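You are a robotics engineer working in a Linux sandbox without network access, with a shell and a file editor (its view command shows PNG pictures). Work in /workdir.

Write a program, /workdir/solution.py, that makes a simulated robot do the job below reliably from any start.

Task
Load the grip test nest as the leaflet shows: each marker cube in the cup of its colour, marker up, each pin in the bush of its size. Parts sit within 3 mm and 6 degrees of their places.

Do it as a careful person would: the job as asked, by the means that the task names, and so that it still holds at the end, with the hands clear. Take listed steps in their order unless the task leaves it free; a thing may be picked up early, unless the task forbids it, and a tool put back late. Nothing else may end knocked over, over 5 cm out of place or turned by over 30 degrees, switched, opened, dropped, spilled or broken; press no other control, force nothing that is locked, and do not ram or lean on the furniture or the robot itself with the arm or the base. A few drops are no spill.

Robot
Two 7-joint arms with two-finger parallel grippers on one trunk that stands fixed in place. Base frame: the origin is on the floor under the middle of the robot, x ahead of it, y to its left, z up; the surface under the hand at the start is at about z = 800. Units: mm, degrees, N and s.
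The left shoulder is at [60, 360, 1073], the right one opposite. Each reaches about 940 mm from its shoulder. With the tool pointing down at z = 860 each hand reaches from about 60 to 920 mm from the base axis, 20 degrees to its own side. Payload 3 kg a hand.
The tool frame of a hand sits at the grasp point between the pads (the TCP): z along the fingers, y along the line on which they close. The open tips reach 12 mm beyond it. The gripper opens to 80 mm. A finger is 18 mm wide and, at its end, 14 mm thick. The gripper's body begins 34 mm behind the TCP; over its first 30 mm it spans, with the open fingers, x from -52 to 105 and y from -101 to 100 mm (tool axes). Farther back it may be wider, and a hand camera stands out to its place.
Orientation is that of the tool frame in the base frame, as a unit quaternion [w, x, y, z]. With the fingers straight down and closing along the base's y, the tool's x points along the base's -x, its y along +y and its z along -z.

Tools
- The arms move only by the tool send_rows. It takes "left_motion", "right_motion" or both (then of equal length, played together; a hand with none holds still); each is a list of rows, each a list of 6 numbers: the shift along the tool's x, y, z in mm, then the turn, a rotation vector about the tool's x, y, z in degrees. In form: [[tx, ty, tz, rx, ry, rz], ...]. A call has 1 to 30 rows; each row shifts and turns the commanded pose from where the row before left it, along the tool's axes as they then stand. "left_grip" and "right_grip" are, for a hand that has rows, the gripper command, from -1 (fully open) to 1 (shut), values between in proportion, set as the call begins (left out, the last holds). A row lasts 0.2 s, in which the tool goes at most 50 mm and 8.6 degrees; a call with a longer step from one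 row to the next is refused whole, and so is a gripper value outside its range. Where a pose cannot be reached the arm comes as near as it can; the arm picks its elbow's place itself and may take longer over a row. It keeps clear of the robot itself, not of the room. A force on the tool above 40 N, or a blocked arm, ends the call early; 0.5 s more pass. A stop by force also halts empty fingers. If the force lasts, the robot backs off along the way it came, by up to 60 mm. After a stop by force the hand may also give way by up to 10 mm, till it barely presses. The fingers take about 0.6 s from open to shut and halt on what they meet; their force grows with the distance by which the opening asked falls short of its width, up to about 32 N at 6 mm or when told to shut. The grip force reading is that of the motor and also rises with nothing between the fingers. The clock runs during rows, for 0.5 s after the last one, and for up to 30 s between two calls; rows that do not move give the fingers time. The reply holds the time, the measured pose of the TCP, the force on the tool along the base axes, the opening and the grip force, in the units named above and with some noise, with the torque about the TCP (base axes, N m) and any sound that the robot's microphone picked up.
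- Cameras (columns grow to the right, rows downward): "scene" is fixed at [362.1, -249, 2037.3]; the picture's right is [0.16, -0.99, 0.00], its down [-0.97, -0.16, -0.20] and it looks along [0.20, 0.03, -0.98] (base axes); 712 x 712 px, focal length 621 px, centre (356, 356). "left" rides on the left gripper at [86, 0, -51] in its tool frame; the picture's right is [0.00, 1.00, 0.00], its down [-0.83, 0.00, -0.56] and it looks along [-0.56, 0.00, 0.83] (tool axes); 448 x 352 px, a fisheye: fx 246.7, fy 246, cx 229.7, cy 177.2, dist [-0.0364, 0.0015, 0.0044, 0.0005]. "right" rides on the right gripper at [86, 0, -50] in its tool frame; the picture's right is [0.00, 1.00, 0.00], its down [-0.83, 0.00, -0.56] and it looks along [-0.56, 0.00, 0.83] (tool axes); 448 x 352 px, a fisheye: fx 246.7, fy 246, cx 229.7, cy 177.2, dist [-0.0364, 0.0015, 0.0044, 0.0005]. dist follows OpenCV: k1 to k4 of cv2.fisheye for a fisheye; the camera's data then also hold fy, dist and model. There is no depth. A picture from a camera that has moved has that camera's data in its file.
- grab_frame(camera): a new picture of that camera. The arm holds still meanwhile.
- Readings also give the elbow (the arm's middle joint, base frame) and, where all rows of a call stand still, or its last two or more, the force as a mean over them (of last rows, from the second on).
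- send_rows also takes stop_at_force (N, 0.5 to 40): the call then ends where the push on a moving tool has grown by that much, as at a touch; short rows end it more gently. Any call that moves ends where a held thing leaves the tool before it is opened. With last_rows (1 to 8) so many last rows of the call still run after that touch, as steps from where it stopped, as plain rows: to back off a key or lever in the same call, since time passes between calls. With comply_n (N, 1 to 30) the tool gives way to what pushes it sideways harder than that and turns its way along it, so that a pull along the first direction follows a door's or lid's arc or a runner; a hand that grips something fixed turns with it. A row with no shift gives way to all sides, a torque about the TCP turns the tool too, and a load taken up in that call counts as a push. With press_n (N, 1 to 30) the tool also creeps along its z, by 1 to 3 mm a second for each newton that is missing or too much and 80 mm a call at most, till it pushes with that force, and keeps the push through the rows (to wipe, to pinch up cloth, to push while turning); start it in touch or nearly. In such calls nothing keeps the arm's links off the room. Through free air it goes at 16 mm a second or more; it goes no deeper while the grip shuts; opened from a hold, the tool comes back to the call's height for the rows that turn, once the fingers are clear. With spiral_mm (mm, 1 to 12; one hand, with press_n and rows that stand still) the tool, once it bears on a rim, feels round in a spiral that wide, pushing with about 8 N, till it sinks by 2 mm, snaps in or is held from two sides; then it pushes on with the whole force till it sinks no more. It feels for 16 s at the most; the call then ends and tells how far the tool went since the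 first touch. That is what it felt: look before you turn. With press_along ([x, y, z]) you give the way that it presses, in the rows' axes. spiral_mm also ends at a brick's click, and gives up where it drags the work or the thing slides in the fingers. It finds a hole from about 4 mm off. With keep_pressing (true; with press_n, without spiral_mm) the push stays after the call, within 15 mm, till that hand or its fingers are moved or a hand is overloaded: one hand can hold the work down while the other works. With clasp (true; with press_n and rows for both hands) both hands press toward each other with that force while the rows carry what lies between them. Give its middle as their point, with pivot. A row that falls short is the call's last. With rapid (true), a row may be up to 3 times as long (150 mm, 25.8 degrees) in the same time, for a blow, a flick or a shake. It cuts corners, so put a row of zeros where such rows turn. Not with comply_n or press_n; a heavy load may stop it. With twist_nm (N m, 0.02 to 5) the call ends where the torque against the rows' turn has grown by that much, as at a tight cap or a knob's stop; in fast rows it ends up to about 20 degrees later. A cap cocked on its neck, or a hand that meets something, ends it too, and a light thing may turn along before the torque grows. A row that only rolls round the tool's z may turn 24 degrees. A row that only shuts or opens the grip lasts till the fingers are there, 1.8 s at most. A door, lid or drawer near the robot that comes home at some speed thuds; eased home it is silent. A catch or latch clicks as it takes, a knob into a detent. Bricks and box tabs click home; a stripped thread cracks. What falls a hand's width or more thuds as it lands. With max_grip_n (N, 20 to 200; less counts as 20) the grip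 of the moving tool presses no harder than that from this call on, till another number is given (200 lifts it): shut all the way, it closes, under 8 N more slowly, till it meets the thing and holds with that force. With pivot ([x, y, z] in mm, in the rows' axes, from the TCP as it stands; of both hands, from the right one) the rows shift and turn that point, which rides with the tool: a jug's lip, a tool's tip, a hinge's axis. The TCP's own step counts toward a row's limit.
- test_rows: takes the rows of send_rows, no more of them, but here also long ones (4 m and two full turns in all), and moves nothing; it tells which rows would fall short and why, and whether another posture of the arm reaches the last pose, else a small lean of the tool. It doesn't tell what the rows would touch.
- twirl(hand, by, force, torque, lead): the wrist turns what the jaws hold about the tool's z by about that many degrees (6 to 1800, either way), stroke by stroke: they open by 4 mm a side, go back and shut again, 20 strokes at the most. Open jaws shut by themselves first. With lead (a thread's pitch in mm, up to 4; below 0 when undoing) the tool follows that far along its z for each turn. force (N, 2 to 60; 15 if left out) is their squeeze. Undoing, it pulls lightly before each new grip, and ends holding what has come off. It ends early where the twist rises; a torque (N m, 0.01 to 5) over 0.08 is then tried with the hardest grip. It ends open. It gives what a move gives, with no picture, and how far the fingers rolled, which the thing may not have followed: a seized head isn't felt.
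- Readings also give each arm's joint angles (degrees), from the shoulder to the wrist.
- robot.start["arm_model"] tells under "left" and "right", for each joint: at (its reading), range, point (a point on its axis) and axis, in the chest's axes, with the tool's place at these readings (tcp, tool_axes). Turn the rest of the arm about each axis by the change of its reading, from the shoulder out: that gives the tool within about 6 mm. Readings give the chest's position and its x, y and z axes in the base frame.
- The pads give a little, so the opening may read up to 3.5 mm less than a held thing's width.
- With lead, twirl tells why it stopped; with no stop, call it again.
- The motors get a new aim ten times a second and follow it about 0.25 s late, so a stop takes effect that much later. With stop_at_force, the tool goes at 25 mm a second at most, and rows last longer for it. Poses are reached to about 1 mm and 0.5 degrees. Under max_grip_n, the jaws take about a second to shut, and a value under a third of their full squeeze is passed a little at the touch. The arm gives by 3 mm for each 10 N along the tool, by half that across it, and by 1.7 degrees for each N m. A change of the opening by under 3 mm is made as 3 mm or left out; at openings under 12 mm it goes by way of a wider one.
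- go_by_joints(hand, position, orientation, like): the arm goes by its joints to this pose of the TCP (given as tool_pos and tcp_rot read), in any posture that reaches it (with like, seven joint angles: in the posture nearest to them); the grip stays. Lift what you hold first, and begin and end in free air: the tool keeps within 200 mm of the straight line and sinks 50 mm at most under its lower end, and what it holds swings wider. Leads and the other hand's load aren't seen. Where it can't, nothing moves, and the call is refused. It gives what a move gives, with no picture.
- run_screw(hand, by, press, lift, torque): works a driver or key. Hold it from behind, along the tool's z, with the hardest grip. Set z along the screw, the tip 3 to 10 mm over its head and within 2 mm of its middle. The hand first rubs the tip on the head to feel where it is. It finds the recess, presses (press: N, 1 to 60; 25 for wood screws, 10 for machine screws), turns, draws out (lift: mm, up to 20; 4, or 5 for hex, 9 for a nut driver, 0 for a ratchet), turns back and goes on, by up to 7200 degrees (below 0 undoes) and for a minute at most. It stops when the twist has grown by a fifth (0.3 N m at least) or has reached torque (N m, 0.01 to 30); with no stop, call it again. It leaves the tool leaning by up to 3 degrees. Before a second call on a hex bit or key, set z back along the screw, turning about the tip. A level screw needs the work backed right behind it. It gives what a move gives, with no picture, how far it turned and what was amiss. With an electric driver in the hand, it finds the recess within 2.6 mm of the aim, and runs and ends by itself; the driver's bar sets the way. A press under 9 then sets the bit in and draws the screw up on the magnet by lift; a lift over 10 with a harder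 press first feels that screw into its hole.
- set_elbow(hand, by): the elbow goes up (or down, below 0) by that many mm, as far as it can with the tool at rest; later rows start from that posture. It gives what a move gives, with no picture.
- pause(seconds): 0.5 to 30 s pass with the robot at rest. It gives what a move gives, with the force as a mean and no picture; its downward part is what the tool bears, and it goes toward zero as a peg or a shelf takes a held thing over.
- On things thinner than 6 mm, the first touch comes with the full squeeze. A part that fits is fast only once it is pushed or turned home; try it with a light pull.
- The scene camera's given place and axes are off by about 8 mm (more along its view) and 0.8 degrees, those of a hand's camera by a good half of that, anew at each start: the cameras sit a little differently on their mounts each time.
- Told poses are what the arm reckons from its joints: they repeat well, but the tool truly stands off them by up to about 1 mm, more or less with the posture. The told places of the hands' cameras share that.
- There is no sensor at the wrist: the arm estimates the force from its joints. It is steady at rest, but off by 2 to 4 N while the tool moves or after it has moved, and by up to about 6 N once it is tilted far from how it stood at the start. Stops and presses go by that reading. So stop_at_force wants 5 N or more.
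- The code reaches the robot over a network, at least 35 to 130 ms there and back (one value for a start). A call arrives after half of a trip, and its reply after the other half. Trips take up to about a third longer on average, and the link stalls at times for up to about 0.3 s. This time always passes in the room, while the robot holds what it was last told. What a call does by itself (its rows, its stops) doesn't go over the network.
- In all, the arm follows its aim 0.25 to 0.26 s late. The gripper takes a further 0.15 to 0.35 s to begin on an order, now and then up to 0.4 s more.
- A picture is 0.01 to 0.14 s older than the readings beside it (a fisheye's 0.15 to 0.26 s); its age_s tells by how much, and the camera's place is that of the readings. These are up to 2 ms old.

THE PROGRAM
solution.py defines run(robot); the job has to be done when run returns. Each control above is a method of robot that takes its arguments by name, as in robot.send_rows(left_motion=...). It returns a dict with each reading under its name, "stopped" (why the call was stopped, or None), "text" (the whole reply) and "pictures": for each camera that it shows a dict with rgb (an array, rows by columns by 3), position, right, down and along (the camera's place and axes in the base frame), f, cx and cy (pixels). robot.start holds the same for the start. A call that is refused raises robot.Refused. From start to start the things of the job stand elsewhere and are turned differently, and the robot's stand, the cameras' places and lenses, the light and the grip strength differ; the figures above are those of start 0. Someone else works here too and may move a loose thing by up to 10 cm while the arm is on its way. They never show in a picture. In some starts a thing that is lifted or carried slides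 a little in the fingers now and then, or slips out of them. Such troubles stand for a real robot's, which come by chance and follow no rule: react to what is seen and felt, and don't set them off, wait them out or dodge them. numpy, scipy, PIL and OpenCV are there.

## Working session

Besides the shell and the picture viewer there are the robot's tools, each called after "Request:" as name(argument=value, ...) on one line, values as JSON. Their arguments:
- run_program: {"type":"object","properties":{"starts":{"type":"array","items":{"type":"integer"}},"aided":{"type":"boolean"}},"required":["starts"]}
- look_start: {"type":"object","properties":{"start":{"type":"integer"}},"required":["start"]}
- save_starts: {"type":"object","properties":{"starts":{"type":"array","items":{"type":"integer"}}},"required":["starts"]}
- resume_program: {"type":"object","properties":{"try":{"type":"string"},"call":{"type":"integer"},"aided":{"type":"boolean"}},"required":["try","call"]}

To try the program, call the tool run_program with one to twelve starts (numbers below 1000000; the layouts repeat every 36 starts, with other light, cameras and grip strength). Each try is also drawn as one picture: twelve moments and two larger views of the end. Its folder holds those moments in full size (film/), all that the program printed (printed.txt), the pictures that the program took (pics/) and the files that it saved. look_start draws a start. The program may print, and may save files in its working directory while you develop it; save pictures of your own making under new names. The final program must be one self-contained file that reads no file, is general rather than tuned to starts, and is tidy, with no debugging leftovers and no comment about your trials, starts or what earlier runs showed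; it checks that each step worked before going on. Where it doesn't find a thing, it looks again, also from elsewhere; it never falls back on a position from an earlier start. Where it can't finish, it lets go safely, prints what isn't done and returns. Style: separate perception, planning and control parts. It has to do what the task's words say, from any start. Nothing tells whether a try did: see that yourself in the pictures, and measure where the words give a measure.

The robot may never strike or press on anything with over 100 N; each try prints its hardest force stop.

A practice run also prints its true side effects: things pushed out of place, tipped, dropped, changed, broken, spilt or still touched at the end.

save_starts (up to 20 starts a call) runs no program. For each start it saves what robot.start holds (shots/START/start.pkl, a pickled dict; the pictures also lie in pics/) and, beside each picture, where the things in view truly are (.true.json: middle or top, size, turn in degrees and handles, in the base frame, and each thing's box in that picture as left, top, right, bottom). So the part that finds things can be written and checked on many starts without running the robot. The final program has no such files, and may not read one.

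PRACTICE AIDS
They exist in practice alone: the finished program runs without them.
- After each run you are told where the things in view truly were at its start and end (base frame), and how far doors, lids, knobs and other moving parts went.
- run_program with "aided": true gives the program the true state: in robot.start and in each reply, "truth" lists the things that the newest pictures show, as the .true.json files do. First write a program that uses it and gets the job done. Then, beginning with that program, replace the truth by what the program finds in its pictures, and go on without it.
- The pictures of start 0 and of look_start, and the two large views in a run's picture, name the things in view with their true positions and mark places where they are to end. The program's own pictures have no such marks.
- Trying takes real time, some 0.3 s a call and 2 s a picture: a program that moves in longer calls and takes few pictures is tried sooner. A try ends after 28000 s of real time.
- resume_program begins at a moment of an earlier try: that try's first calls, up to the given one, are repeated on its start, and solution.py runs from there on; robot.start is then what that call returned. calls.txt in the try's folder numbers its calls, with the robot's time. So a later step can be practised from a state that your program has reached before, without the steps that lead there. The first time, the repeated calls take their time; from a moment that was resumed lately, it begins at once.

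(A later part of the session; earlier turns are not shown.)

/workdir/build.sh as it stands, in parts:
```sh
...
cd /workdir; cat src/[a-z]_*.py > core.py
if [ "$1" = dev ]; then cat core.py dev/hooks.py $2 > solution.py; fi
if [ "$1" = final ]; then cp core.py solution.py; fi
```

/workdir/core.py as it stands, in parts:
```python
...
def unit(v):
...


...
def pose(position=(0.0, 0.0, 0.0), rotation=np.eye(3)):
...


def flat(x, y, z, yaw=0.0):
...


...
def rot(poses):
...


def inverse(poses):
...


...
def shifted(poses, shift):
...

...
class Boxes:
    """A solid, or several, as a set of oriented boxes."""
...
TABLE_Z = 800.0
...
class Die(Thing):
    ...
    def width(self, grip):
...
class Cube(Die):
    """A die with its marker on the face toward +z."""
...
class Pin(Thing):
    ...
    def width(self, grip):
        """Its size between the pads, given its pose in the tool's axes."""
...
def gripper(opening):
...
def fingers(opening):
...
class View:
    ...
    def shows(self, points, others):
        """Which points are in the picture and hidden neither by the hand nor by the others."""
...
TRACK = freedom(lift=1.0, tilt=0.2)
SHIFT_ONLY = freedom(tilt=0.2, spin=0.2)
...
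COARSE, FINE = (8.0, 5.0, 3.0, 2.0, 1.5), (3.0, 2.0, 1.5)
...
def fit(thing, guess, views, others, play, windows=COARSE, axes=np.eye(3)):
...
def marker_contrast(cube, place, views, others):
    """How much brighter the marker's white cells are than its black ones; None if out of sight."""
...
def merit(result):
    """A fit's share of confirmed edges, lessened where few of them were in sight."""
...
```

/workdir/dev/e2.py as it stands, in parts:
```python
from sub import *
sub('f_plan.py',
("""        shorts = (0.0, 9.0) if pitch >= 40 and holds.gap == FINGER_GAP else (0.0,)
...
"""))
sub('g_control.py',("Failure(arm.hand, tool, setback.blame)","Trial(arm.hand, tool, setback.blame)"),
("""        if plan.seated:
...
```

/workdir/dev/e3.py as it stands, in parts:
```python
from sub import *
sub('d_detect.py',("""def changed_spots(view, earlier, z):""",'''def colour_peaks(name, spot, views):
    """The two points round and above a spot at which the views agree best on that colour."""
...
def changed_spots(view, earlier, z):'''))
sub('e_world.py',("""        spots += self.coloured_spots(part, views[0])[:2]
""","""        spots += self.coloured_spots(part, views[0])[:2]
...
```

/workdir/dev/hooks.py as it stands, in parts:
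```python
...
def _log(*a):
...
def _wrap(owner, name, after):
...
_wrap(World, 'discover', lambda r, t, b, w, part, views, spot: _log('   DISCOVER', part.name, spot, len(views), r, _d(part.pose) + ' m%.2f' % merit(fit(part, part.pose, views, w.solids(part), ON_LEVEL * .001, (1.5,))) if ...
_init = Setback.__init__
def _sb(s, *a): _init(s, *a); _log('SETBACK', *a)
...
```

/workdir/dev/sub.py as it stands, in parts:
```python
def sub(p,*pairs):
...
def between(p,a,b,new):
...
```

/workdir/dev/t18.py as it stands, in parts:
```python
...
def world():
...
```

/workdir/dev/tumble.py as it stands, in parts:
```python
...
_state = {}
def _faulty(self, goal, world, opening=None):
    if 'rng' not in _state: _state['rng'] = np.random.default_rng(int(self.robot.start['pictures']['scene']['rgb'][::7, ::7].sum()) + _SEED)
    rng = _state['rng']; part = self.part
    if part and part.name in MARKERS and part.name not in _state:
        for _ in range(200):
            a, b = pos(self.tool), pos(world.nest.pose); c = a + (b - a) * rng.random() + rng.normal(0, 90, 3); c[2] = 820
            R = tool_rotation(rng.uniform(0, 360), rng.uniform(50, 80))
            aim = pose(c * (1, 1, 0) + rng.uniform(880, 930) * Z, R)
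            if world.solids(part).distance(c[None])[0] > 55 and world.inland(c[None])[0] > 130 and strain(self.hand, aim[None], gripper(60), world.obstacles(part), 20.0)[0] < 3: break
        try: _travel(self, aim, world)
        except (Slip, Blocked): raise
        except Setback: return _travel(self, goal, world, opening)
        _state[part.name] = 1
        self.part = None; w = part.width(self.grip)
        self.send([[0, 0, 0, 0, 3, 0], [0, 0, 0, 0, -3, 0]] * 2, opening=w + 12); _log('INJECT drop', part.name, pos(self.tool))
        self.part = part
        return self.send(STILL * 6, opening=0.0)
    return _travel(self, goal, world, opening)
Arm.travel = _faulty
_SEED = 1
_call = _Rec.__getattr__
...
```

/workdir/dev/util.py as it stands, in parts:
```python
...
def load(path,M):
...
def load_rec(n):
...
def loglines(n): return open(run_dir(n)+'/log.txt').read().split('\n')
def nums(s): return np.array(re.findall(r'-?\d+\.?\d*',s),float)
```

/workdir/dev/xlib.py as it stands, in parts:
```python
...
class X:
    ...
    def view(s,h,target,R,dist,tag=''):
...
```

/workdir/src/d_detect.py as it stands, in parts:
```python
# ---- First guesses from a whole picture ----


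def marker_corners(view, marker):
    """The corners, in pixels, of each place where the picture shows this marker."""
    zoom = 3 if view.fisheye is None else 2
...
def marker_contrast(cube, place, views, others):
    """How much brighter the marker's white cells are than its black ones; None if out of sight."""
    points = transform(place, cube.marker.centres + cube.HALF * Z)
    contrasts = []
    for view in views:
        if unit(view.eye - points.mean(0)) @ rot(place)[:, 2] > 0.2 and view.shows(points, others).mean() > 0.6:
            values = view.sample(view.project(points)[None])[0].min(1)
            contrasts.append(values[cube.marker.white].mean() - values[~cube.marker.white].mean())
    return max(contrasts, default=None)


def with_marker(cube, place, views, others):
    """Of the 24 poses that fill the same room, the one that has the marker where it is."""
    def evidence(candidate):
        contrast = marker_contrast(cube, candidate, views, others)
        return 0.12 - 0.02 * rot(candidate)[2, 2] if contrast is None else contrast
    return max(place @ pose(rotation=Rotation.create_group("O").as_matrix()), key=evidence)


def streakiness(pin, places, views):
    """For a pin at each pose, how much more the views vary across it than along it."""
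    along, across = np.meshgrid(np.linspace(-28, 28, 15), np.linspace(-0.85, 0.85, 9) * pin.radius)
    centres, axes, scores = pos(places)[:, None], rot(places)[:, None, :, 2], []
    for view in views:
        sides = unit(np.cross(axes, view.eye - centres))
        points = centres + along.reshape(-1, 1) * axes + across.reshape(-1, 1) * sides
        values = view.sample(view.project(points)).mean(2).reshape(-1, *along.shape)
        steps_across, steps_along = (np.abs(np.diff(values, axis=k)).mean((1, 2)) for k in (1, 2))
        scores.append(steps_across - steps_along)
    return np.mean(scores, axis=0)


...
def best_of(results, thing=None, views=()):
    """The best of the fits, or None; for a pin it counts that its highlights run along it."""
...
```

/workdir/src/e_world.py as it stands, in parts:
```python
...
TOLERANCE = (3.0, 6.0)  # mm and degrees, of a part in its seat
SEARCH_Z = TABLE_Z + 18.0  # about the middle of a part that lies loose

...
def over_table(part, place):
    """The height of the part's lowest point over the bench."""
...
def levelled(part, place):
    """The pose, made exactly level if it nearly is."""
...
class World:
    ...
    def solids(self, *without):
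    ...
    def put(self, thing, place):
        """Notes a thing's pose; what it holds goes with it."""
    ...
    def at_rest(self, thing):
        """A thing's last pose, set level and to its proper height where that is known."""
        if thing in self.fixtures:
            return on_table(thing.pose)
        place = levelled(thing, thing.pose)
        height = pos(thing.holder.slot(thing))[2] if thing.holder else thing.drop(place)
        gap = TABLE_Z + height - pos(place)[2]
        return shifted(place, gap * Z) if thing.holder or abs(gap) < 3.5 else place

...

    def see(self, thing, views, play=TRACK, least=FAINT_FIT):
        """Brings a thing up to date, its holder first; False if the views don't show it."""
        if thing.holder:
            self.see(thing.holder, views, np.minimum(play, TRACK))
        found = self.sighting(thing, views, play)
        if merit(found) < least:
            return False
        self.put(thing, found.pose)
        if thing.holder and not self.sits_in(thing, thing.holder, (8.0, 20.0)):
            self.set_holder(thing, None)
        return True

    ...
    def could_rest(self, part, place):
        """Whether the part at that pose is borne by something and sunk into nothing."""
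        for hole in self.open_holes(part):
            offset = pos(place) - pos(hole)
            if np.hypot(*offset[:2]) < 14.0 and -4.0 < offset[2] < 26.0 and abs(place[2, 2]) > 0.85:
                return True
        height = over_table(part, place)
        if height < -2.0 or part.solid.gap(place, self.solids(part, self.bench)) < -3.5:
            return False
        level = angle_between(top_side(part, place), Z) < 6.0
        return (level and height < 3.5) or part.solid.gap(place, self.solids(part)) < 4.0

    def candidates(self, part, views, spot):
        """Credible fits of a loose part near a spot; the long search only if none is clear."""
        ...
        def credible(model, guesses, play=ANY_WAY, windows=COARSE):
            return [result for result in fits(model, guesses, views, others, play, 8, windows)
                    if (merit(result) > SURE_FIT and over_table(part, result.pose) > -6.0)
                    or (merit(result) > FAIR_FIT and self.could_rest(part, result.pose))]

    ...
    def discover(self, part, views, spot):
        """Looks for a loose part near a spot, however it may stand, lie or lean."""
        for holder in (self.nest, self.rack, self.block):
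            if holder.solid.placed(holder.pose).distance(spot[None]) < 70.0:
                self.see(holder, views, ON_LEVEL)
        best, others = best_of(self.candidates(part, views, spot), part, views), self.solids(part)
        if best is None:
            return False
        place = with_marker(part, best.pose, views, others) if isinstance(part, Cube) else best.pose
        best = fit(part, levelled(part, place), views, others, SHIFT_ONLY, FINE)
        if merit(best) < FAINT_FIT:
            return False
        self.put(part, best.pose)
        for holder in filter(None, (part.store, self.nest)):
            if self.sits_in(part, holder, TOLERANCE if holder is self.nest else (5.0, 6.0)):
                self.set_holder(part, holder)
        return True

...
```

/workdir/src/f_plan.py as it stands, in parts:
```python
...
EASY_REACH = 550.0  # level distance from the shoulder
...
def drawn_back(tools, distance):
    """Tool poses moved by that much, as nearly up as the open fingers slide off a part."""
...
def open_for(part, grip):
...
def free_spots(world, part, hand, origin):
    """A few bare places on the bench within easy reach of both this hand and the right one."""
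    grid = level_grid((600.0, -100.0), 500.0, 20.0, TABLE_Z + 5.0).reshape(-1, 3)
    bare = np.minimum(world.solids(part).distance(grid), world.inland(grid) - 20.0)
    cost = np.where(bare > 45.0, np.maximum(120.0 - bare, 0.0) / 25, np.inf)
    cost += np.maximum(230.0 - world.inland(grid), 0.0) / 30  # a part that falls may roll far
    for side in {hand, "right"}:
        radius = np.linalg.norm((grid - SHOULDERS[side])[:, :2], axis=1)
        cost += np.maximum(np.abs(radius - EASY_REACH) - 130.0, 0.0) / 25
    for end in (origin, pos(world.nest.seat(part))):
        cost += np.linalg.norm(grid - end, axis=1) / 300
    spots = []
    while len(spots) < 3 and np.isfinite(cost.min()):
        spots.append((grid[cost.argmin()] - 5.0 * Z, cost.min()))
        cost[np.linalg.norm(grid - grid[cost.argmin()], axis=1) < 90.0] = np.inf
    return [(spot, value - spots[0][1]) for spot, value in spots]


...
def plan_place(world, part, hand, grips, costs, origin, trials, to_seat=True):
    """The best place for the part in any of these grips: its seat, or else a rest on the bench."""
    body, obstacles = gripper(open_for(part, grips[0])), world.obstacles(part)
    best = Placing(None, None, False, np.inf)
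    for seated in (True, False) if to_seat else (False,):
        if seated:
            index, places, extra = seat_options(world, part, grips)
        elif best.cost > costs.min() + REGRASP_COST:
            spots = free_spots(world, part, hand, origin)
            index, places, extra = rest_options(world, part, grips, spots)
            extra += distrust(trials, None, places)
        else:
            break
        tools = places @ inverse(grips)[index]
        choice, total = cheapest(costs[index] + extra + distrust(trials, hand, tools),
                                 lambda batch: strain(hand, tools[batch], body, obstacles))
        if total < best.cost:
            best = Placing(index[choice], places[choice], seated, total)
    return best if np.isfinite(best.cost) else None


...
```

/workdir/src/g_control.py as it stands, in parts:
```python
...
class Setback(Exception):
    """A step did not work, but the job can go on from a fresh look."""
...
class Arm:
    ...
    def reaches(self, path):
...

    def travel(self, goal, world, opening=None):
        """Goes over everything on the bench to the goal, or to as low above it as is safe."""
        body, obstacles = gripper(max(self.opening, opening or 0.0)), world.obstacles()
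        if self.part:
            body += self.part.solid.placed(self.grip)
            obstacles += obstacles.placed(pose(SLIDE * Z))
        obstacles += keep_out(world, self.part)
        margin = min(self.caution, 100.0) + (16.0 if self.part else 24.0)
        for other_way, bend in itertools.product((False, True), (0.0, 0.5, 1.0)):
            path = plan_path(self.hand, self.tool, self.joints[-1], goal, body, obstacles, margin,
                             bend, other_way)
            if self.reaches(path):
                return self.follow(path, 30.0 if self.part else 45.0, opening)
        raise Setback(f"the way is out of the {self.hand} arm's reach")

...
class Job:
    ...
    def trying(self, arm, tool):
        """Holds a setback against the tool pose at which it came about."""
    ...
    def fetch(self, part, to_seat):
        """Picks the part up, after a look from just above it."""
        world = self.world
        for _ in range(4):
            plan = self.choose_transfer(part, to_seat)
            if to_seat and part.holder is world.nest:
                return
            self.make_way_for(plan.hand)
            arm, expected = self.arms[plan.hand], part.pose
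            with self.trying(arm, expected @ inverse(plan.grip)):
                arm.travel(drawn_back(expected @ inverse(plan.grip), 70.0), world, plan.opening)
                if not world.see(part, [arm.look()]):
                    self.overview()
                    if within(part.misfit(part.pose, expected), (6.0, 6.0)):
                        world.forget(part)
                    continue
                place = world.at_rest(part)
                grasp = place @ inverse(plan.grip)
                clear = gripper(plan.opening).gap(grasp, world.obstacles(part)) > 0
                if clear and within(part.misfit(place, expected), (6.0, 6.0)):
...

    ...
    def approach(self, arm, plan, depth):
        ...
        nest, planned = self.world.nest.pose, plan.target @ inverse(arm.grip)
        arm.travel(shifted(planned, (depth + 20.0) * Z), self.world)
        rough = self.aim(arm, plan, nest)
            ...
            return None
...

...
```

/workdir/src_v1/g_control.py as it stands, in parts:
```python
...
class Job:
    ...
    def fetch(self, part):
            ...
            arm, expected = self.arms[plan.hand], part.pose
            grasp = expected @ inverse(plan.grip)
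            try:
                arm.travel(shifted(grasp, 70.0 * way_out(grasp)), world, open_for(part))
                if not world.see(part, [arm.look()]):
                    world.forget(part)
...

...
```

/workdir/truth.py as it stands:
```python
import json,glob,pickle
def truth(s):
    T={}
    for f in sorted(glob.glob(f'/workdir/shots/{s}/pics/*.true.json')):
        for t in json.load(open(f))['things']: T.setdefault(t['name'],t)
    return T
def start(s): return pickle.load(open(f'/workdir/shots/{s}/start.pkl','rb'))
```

View /workdir/v/a.png

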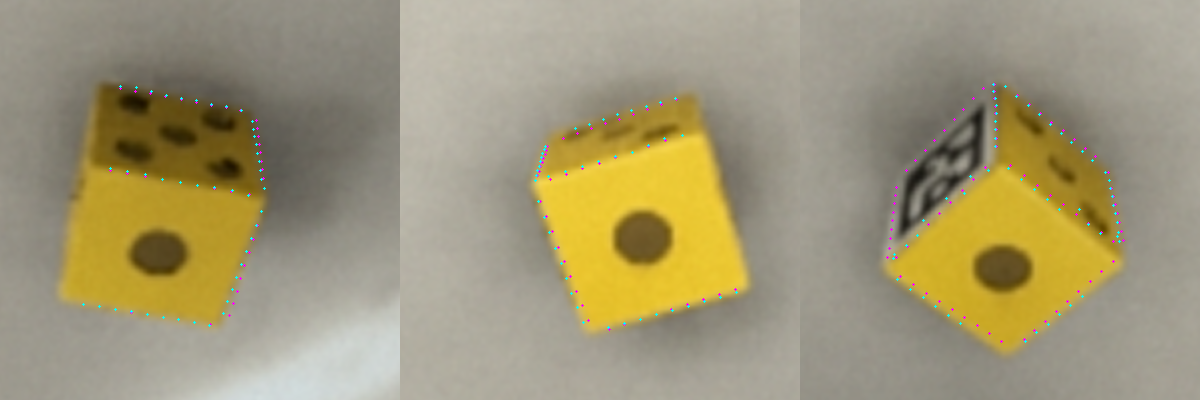

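```bash
cd /workdir/dev; export OMP_NUM_THREADS=1; sed -n 262,330p ../runs/020_start22/log.txt | grep -v "^#.*s [lr] \|sight nest\|sight rack\|sight bench\|sight pin" | cut -c1-150; cat > t20b.py <<'E'
from util import *
vs=pickle.load(open('/tmp/y.pkl','rb')); c=Cube('yellow')
for v in vs:
    for yaw in (40,130):
        r=fit(c,flat(410,-209,819,yaw),[v],Boxes(),TRACK,FINE); r2=fit(c,flat(410,-209,819,yaw),[v],Boxes(),TRACK,COARSE); print('%.2f %.2f'%(merit(r),merit(r2)),marker_contrast(c,r.pose,[v],Boxes()))
E
python t20b.py
```

```text
PLAN yellow left cost 32.0 open 50 0.9s
#199 pic left
   sight yellow 1 [ 410.41 -209.92  818.92] y39.8 t180.0 m0.90 n54 d [ 1.46 -0.78  1.41  0.03  0.01 -2.65] 0.1s
PLACE yellow seat=False cost 28.2 [460. -80. 819.] y130.0 t90.0
#206 pic left
   held yellow [-0.47 -0.54 13.12] d [ 0.35 -0.54 -0.99  0.   -0.49 -0.08] m0.84 n32 0.7s
PLAN yellow left cost 16.9 open 50 1.0s
#213 pic left
   sight yellow 1 [461.03 -80.04 818.15] y130.0 t90.1 m0.47 n49 d [ 1.03 -0.04 -0.85  0.01 -0.06 -0.02] 0.1s
PLACE yellow seat=False cost 12.6 [ 460. -120.  819.] y-70.0 t0.0
#221 pic left
   held yellow [-2.02 -0.65 12.12] d [-0.12 -0.65 -1.04  0.55 87.96  0.09] m0.83 n30 0.8s
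PLACE yellow seat=False cost 12.2 [460. -80. 819.] y-49.8 t0.0
#224 pic left
   held yellow [-2.53 -0.67 12.18] d [-0.51 -0.02  0.07 -0.06 -0.65  0.12] m0.83 n30 0.6s
PLAN yellow right cost 1.4 open 50 0.6s
#234 pic right
   sight yellow 1 [461.68 -81.87 817.82] y-48.6 t0.0 m0.43 n46 d [ 1.68 -1.87 -1.18  0.   -0.03  1.2 ] 0.1s
PLACE yellow seat=True cost 0.8 [ 708.32 -307.43  845.02] y-64.2 t0.0
#241 pic right
   held yellow [ 1.63 -1.53 10.94] d [ 0.24 -1.53 -0.26  0.53  0.09 -0.32] m0.45 n47 0.9s
#243 pic right
   held yellow [ 1.76 -1.51 11.03] d [ 0.14  0.01  0.1   0.02  0.43 -0.1 ] m0.44 n46 0.9s
#250 pic right
   sight yellow 1 none  0.1s
   CHECK yellow lost
#254 pic scene
0.25 0.25 0.053783804
0.26 0.25 0.05087596
0.21 0.23 0.017228752
0.23 0.23 0.019343346
0.20 0.20 0.03707224
0.20 0.21 0.035543323
```

```bash
cd /workdir/dev; export OMP_NUM_THREADS=1; cat > e4.py <<'E'
from sub import *
between('d_detect.py','def with_marker(','def streakiness(','''def with_marker(cube, place, views, others):
    """Of the 24 poses that fill the same room, the one that has the marker where it is.

    A marker that shows nowhere stays on its face if that is hidden, or else is taken to be below.
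    """
    def evidence(candidate):
        contrast = marker_contrast(cube, candidate, views, others)
        if contrast is None:
            contrast = MARKER_CONTRAST - 0.02 * rot(candidate)[2, 2]
        return contrast + 0.05 * np.allclose(candidate, place)
    return max(place @ pose(rotation=Rotation.create_group("O").as_matrix()), key=evidence)


''')
sub('d_detect.py',("""# ---- First guesses from a whole picture ----

""","""# ---- First guesses from a whole picture ----

MARKER_CONTRAST = 0.2  # between the white and the black cells, at the least

"""))
sub('e_world.py',("""        self.put(thing, found.pose)
        if thing.holder and not""","""        self.put(thing, self.facing(thing, found.pose, views))
        if thing.holder and not"""),
("""    def see(self, thing, views""",'''    def facing(self, thing, place, views):
        """The pose, with a cube turned so that its marker is where the views have it."""
        if isinstance(thing, Cube):
            return with_marker(thing, place, views, self.solids(thing))
        return place

    def see(self, thing, views'''),
("""        best, others = best_of(self.candidates(part, views, spot), part, views), self.solids(part)
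""","""        best = best_of(self.candidates(part, views, spot), part, views)
"""),
("""        place = with_marker(part, best.pose, views, others) if isinstance(part, Cube) else best.pose
        best = fit(part, levelled(part, place), views, others, SHIFT_ONLY, FINE)
""","""        place = levelled(part, self.facing(part, best.pose, views))
        best = fit(part, place, views, self.solids(part), SHIFT_ONLY, FINE)
"""),
("if thing.holder or abs(gap) < 3.5 else place","if thing.holder or gap > -3.5 else place"),
("if height < -2.0 or","if height < -SINK or"),
("over_table(part, result.pose) > -6.0)","over_table(part, result.pose) > -SINK)"),
("SEARCH_Z = TABLE_Z + 18.0","SINK = 6.0  # how far a fit may put a part into the bench\nSEARCH_Z = TABLE_Z + 18.0"))
sub('f_plan.py',("""    body, obstacles = gripper(open_for(part, grips[0])), world.obstacles(part)
""","""    body = gripper(open_for(part, grips[0])) + fingers(part.width(grips[0]))
    obstacles = world.obstacles(part)
"""),
("np.maximum(np.abs(radius - EASY_REACH) - 130.0, 0.0) / 25","np.abs(radius - np.clip(radius, 500.0, 680.0)) / 25"))
sub('g_control.py',
('''    def travel(self, goal, world, opening=None):
        """Goes over everything on the bench to the goal, or to as low above it as is safe."""
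''','''    def travel(self, goal, world, opening=None, onward=()):
        """Goes over everything on the bench to the goal, or to as low above it as is safe.

        It takes a way from whose end the arm can go on to the onward poses.
        """
'''),
("if self.reaches(path):","if self.reaches([*path, *onward]):"),
("""            with self.trying(arm, expected @ inverse(plan.grip)):
                arm.travel(drawn_back(expected @ inverse(plan.grip), 70.0), world, plan.opening)
""","""            grasp = expected @ inverse(plan.grip)
            with self.trying(arm, grasp):
                arm.travel(drawn_back(grasp, 70.0), world, plan.opening, [grasp])
"""),
("arm.travel(shifted(planned, (depth + 20.0) * Z), self.world)","arm.travel(shifted(planned, (depth + 20.0) * Z), self.world, onward=[planned])"))
E
python e4.py
for f in drops.py drops2.py tumble.py; do sed -i 's/def _faulty(self, goal, world, opening=None):/def _faulty(self, goal, world, opening=None, onward=()):/; s/_travel(self, goal, world, opening)/_travel(self, goal, world, opening, onward)/g' $f; done
python - <<'E'
s=open('hooks.py').read()
s=s.replace("_init = Setback.__init__","_wrap(globals(), 'with_marker', lambda r, t, b, cube, place, views, others: _log('   marker', cube.name, 'same' if np.allclose(r, place) else 'CHANGED', marker_contrast(cube, place, views, others), marker_contrast(cube, r, views, others)))\n_init = Setback.__init__")
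open('hooks.py','w').write(s)
E
cd ..; ./build.sh none; cd dev; cat > t_mk.py <<'E'
from util import *
# contrasts of right and wrong marker guesses at the logged sightings
for n in [(20,3),(20,14),(20,22),(14,110),(14,111),(14,112)]:
    V,M=load_rec(n); right={'scene':[],'hand':[]}; wrong=[]
    for l in loglines(n):
        m=re.match(r'#(\d+) pic',l)
        if m: v=V[int(m.group(1))]
        m=re.match(r'\s+sight (blue|yellow|red|green|orange) \d \[(.*?)\] y(\S+) t(\S+) m(\S+)',l)
        if m and float(m.group(4))<2 and float(m.group(5))>0.55:
            c=Cube(m.group(1)); P=flat(*nums(m.group(2)),float(m.group(3))); k=marker_contrast(c,P,[v],Boxes())
            if k is None: continue
            right['scene' if v.cam=='scene' else 'hand'].append(k)
            ks=[marker_contrast(c,Q,[v],Boxes()) for Q in P@pose(rotation=Rotation.create_group("O").as_matrix()) if not np.allclose(Q,P) and rot(Q)[2,2]<0.9]
            wrong.append(max([x for x in ks if x is not None],default=0))
    print(n,{k:(len(x),np.round(np.percentile(x,(0,5,50)),2)) for k,x in right.items() if x},'wrong',np.round(np.percentile(wrong,(50,95,100)),2)); del V
E
timeout 500 python t_mk.py
```

```text
(20, 3) {'scene': (1, array([0.45, 0.45, 0.45])), 'hand': (28, array([-0.2 ,  0.09,  0.92]))} wrong [0.05 0.15 0.2 ]
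(20, 14) {'scene': (1, array([0.92, 0.92, 0.92])), 'hand': (36, array([-0.15,  0.13,  0.83]))} wrong [0.03 0.12 0.14]
(20, 22) {'scene': (1, array([0.79, 0.79, 0.79])), 'hand': (27, array([-0.08,  0.06,  0.89]))} wrong [0.05 0.17 0.21]
(14, 110) {'scene': (1, array([0.58, 0.58, 0.58])), 'hand': (21, array([-0.19, -0.05,  0.82]))} wrong [0.06 0.13 0.16]
(14, 111) {'scene': (1, array([0.74, 0.74, 0.74])), 'hand': (21, array([0.3 , 0.31, 0.94]))} wrong [0.07 0.18 0.19]
(14, 112) {'scene': (1, array([0.51, 0.51, 0.51])), 'hand': (22, array([-0.29, -0.06,  0.94]))} wrong [0.07 0.18 0.19]
```

```bash
cd /workdir/dev; export OMP_NUM_THREADS=1; sed -i "s/    for l in loglines(n):/    L=loglines(n)\n    for l in L[max(i for i,x in enumerate(L) if 'calib scene' in x)-8:]:/; s/            if k is None: continue/            if k is None: continue\n            if k<0.35: print('   ',l[:90],'%.2f'%k)/" t_mk.py; timeout 500 python t_mk.py
```

```text
(20, 3) {'scene': (1, array([0.45, 0.45, 0.45])), 'hand': (21, array([0.81, 0.82, 0.93]))} wrong [0.02 0.13 0.15]
(20, 14) {'scene': (1, array([0.92, 0.92, 0.92])), 'hand': (29, array([0.4 , 0.54, 0.85]))} wrong [0.03 0.11 0.12]
(20, 22) {'scene': (1, array([0.79, 0.79, 0.79])), 'hand': (20, array([0.66, 0.66, 0.94]))} wrong [0.02 0.12 0.14]
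(14, 110) {'scene': (1, array([0.58, 0.58, 0.58])), 'hand': (14, array([0.51, 0.66, 0.93]))} wrong [0.05 0.12 0.13]
(14, 111) {'scene': (1, array([0.74, 0.74, 0.74])), 'hand': (14, array([0.79, 0.8 , 0.96]))} wrong [0.03 0.13 0.13]
(14, 112) {'scene': (1, array([0.51, 0.51, 0.51])), 'hand': (15, array([0.69, 0.7 , 0.96]))} wrong [0.04 0.13 0.13]
```

```bash
cd /workdir; python - <<'E'
import sys; sys.path.insert(0,'dev')
from sub import *
sub('d_detect.py',("""        if unit(view.eye - points.mean(0)) @ rot(place)[:, 2] > 0.2 and view.shows(points, others).mean() > 0.6:
""","""        facing = unit(view.eye - points.mean(0)) @ rot(place)[:, 2]
        if facing > 0.28 and view.shows(points, others).mean() > 0.6:
"""))
E
sed -i 's/^_SEED = 1/_SEED = 2/' dev/tumble.py; ./build.sh dev dev/tumble.py; python -c "import solution"
```

```text
(no output)
```

Request:
run_program(starts=[4,17,26])

```text
start 4: the program ran to its end; ended at 2648 s after 1301 calls; force stops 0; side effects: pin medium on the floor; picture: runs/021_start4/film.png
truly, at the start (base frame, mm): grip test nest middle [672.0, -239.0, 827.0], turned -107.0 degrees; blue marker cube middle [757.0, -745.0, 819.0], turned -93.0 degrees; green marker cube middle [547.0, 50.0, 827.0], turned -107.0 degrees; orange marker cube middle [610.0, 30.0, 827.0], turned -107.0 degrees; red marker cube middle [567.0, 113.0, 827.0], turned -108.0 degrees; yellow marker cube middle [630.0, 93.0, 827.0], turned -108.0 degrees; copper pin middle [800.0, 222.0, 836.0], turned -117.0 degrees; steel pin middle [820.0, 259.0, 836.0], turned -117.0 degrees; brass pin middle [839.0, 296.0, 836.0], turned -117.0 degrees; chequered calibration board middle [605.0, 285.0, 807.0], turned -86.0 degrees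; parts scale tare button middle [564.0, 435.0, 819.0], slid to -0.0 (shut 0.0, open 2.0); cube rack middle [578.0, 40.0, 811.0], turned -107.0 degrees; blank sheet middle [692.0, -278.0, 800.0], its own corners [[543.0, -173.0, 800.0], [543.0, -383.0, 800.0], [840.0, -383.0, 800.0], [840.0, -173.0, 800.0]], 100% lying open; parts scale middle [650.0, 490.0, 809.0], turned -90.0 degrees
truly, at the end (base frame, mm): grip test nest middle [676.0, -234.0, 827.0], turned -104.0 degrees; blue marker cube middle [651.0, -227.0, 861.0], turned -59.0 degrees; green marker cube middle [607.0, -154.0, 831.0], turned -89.0 degrees; orange marker cube middle [575.0, -271.0, 831.0], turned -134.0 degrees; red marker cube middle [694.0, -301.0, 845.0], turned -105.0 degrees; yellow marker cube middle [725.0, -184.0, 845.0], turned -75.0 degrees; copper pin middle [790.0, -201.0, 838.0], turned -92.0 degrees; steel pin middle [775.0, -260.0, 838.0], turned 166.0 degrees; parts scale tare button middle [564.0, 435.0, 819.0], slid to -0.0 (shut 0.0, open 2.0)
truly, parts that move: parts scale tare button slides from 0 (shut) to 2 (open) mm: -0 at the start, -0 to -0 on the way, -0 at the end; console power switch turns from -12 (shut) to 12 (open) degrees: 12 at the start, 12 to 12 on the way, 12 at the end; clear button slides from 0 (shut) to 3 (open) mm: -0 at the start, -0 to -0 on the way, -0 at the end; scan button slides from 0 (shut) to 3 (open) mm: -0 at the start, -0 to -0 on the way, -0 at the end; calibrate button slides from 0 (shut) to 3 (open) mm: -0 at the start, -0 to -0 on the way, -0 at the end; red stop button slides from 0 (shut) to 8 (open) mm: 0 at the start, 0 to 0 on the way, 0 at the end; clamp wheel turns from 0 (shut) to 360 (open) degrees: 350 at the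 start, 350 to 350 on the way, 350 at the end; camera dial turns from -45 (shut) to 45 (open) degrees: -45 at the start, -45 to -45 on the way, -45 at the end
blue: it slipped out of the fingers
yellow: it slipped out of the fingers
yellow: the fingers did not close on it squarely
red: it slipped out of the fingers
green: it slipped out of the fingers
green: the way is out of the right arm's reach
green: the way is out of the right arm's reach
orange: it slipped out of the fingers
copper: it slipped out of the fingers
copper: it slipped out of the fingers
copper: it slipped out of the fingers
green: it slipped out of the fingers
green: it slipped out of the fingers
brass: it slipped out of the fingers
brass: stopped in row 11 (right hand): the arm was blocked; the commanded pose is now the measured one
brass: it was not found
~~~~~~^^
  File "solution.py", line 2283, in run
    self.load_all()
    ~~~~~~~~~~~~~^^
  File "solution.py", line 2261, in load_all
    step(part)
    ~~~~^^^^^^
  File "solution.py", line 2096, in find
    if any(self.search_at(part, spot) for spot in leads[:8]):
       ~~~^^^^^^^^^^^^^^^^^^^^^^^^^^^^^^^^^^^^^^^^^^^^^^^^^^
  File "solution.py", line 2096, in <genexpr>
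    if any(self.search_at(part, spot) for spot in leads[:8]):
           ~~~~~~~~~~~~~~^^^^^^^^^^^^
  File "solution.py", line 2089, in search_at
    views = self.look_round(spot)
  File "solution.py", line 2056, in look_round
    self.arms[hand].travel(vantage, self.world, opening=80.0)
    ~~~~~~~~~~~~~~~~~~~~~~^^^^^^^^^^^^^^^^^^^^^^^^^^^^^^^^^^^
  File "solution.py", line 2377, in _faulty
    return _travel(self, goal, world, opening, onward)
  File "solution.py", line 1925, in travel
    return self.follow(path, 30.0 if self.part else 45.0, opening)
           ~~~~~~~~~~~^^^^^^^^^^^^^^^^^^^^^^^^^^^^^^^^^^^^^^^^^^^^
  File "solution.py", line 1896, in follow
    stopped = self.send(rows, opening, **options)
  File "solution.py", line 1883, in send
    reply = self.call("send_rows", **options)
  File "solution.py", line 1867, in call
    return getattr(self.robot, control)(**arguments)
           ~~~~~~~^^^^^^^^^^^^^^^^^^^^^
  File "solution.py", line 2382, in _capped
    if len(s.calls) > 1300: raise RuntimeError('too long')
                            ^^^^^^^^^^^^^^^^^^^^^^^^^^^^^^
RuntimeError: too long

start 17: the program ran to its end; ended at 1037 s after 563 calls; force stops 0; side effects: none; picture: runs/021_start17/film.png
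truly, at the start (base frame, mm): grip test nest middle [639.0, -333.0, 827.0], turned -76.0 degrees; blue marker cube middle [707.0, -845.0, 819.0], turned -93.0 degrees; green marker cube middle [464.0, -58.0, 827.0], turned -99.0 degrees; orange marker cube middle [529.0, -68.0, 827.0], turned -99.0 degrees; red marker cube middle [474.0, 7.0, 827.0], turned -100.0 degrees; yellow marker cube middle [539.0, -3.0, 827.0], turned -100.0 degrees; copper pin middle [783.0, 37.0, 836.0], turned -87.0 degrees; steel pin middle [781.0, 79.0, 836.0], turned -87.0 degrees; brass pin middle [779.0, 121.0, 836.0], turned -87.0 degrees; chequered calibration board middle [555.0, 185.0, 807.0], turned -86.0 degrees; parts scale tare button middle [514.0, 335.0, 819.0], slid to -0.0 (shut 0.0, open 2.0); blank sheet middle [642.0, -378.0, 800.0], its own corners [[493.0, -273.0, 800.0], [493.0, -483.0, 800.0], [790.0, -483.0, 800.0], [790.0, -273.0, 800.0]], 100% lying open; pin block middle [781.0, 79.0, 815.0], turned -87.0 degrees; parts scale middle [600.0, 390.0, 809.0], turned -90.0 degrees; red stop button middle [885.0, 95.0, 870.0], slid to 0.0 (shut 0.0, open 8.0); scan button middle [878.0, 40.0, 852.0], slid to -0.0 (shut 0.0, open 3.0)
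truly, at the end (base frame, mm): grip test nest middle [637.0, -332.0, 827.0], turned -76.0 degrees; blue marker cube middle [612.0, -339.0, 861.0], turned -31.0 degrees; green marker cube middle [537.0, -294.0, 831.0], turned -61.0 degrees; orange marker cube middle [567.0, -413.0, 831.0], turned -106.0 degrees; red marker cube middle [686.0, -383.0, 845.0], turned -76.0 degrees; yellow marker cube middle [655.0, -264.0, 845.0], turned -46.0 degrees; copper pin middle [722.0, -248.0, 838.0], turned -106.0 degrees; steel pin middle [736.0, -308.0, 838.0], turned 134.0 degrees; brass pin middle [751.0, -365.0, 838.0], turned -1.0 degrees; drop area sheet middle [630.0, -662.0, 800.0], its own corners [[482.0, -555.0, 800.0], [480.0, -765.0, 800.0], [777.0, -769.0, 800.0], [779.0, -559.0, 800.0]], 100% lying open
truly, parts that move: parts scale tare button slides from 0 (shut) to 2 (open) mm: -0 at the start, -0 to -0 on the way, -0 at the end; red stop button slides from 0 (shut) to 8 (open) mm: 0 at the start, 0 to 0 on the way, 0 at the end; scan button slides from 0 (shut) to 3 (open) mm: -0 at the start, -0 to -0 on the way, -0 at the end; console power switch turns from -12 (shut) to 12 (open) degrees: 12 at the start, 12 to 12 on the way, 12 at the end; clear button slides from 0 (shut) to 3 (open) mm: -0 at the start, -0 to -0 on the way, -0 at the end; calibrate button slides from 0 (shut) to 3 (open) mm: -0 at the start, -0 to -0 on the way, -0 at the end; clamp wheel turns from 0 (shut) to 360 (open) degrees: 350 at the start, 350 to 350 on the way, 350 at the end; camera dial turns from -45 (shut) to 45 (open) degrees: -45 at the start, -45 to -45 on the way, -45 at the end
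blue: it slipped out of the fingers
yellow: it slipped out of the fingers
yellow: the left arm fell short of its aim
yellow: the fingers met something on the way down
red: it slipped out of the fingers
green: it slipped out of the fingers
orange: it slipped out of the fingers
orange: it slipped out of the fingers
orange: it slipped out of the fingers
brass: it did not come to rest at the height of its place
All parts are in the nest.

start 26: the program ran to its end; ended at 1403 s after 724 calls; force stops 0; side effects: none; picture: runs/021_start26/film.png
truly, at the start (base frame, mm): grip test nest middle [698.0, -257.0, 827.0], turned -108.0 degrees; blue marker cube middle [757.0, -695.0, 819.0], turned -93.0 degrees; green marker cube middle [596.0, 78.0, 827.0], turned -76.0 degrees; orange marker cube middle [660.0, 94.0, 827.0], turned -76.0 degrees; red marker cube middle [580.0, 142.0, 827.0], turned -77.0 degrees; yellow marker cube middle [644.0, 158.0, 827.0], turned -77.0 degrees; copper pin middle [816.0, 339.0, 836.0], turned -95.0 degrees; steel pin middle [819.0, 381.0, 836.0], turned -95.0 degrees; brass pin middle [823.0, 423.0, 836.0], turned -95.0 degrees; chequered calibration board middle [605.0, 335.0, 807.0], turned -86.0 degrees; parts scale tare button middle [564.0, 485.0, 819.0], slid to -0.0 (shut 0.0, open 2.0); blank sheet middle [692.0, -228.0, 800.0], its own corners [[543.0, -123.0, 800.0], [543.0, -333.0, 800.0], [840.0, -333.0, 800.0], [840.0, -123.0, 800.0]], 100% lying open; cube rack middle [628.0, 86.0, 811.0], turned -76.0 degrees; parts scale middle [650.0, 540.0, 809.0], turned -90.0 degrees; pin block middle [819.0, 381.0, 815.0], turned -95.0 degrees; drop area sheet middle [687.0, -501.0, 800.0], its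 own corners [[538.0, -396.0, 800.0], [538.0, -606.0, 800.0], [835.0, -606.0, 800.0], [835.0, -396.0, 800.0]], 100% lying open
truly, at the end (base frame, mm): grip test nest middle [698.0, -257.0, 827.0], turned -107.0 degrees; blue marker cube middle [673.0, -250.0, 861.0], turned -62.0 degrees; green marker cube middle [633.0, -173.0, 831.0], turned -92.0 degrees; orange marker cube middle [597.0, -290.0, 831.0], turned -137.0 degrees; red marker cube middle [713.0, -325.0, 845.0], turned -107.0 degrees; yellow marker cube middle [749.0, -209.0, 845.0], turned -77.0 degrees; copper pin middle [814.0, -229.0, 838.0], turned 61.0 degrees; steel pin middle [796.0, -287.0, 838.0], turned 147.0 degrees; brass pin middle [778.0, -345.0, 838.0], turned 179.0 degrees; parts scale tare button middle [564.0, 485.0, 819.0], slid to -0.0 (shut 0.0, open 2.0)
truly, parts that move: parts scale tare button slides from 0 (shut) to 2 (open) mm: -0 at the start, -0 to -0 on the way, -0 at the end; console power switch turns from -12 (shut) to 12 (open) degrees: 12 at the start, 12 to 12 on the way, 12 at the end; scan button slides from 0 (shut) to 3 (open) mm: -0 at the start, -0 to -0 on the way, -0 at the end; calibrate button slides from 0 (shut) to 3 (open) mm: -0 at the start, -0 to -0 on the way, -0 at the end; clear button slides from 0 (shut) to 3 (open) mm: -0 at the start, -0 to -0 on the way, -0 at the end; red stop button slides from 0 (shut) to 8 (open) mm: 0 at the start, 0 to 0 on the way, 0 at the end; clamp wheel turns from 0 (shut) to 360 (open) degrees: 350 at the start, 350 to 350 on the way, 350 at the end; camera dial turns from -45 (shut) to 45 (open) degrees: -45 at the start, -45 to -45 on the way, -45 at the end
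blue: it slipped out of the fingers
yellow: it slipped out of the fingers
yellow: the fingers did not close on it squarely
red: it slipped out of the fingers
green: it slipped out of the fingers
orange: it slipped out of the fingers
copper: it did not come to rest at the height of its place
copper: it did not come to rest at the height of its place
copper: it did not come to rest at the height of its place
copper: it did not come to rest at the height of its place
copper: it did not come to rest at the height of its place
copper: it did not come to rest at the height of its place
copper: it did not come to rest at the height of its place
copper: it did not come to rest at the height of its place
copper: it did not come to rest at the height of its place
copper: it did not come to rest at the height of its place
copper: it did not come to rest at the height of its place
copper: it did not come to rest at the height of its place
copper: it did not come to rest at the height of its place
copper: it did not come to rest at the height of its place
copper: it did not come to rest at the height of its place
copper: it did not come to rest at the height of its place
copper: it did not come to rest at the height of its place
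copper: it did not come to rest at the height of its place
copper: it did not come to rest at the height of its place
copper: it did not come to rest at the height of its place
copper: it did not come to rest at the height of its place
copper: it did not come to rest at the height of its place
copper: it did not come to rest at the height of its place
copper: there were too many setbacks
All parts are in the nest.
```

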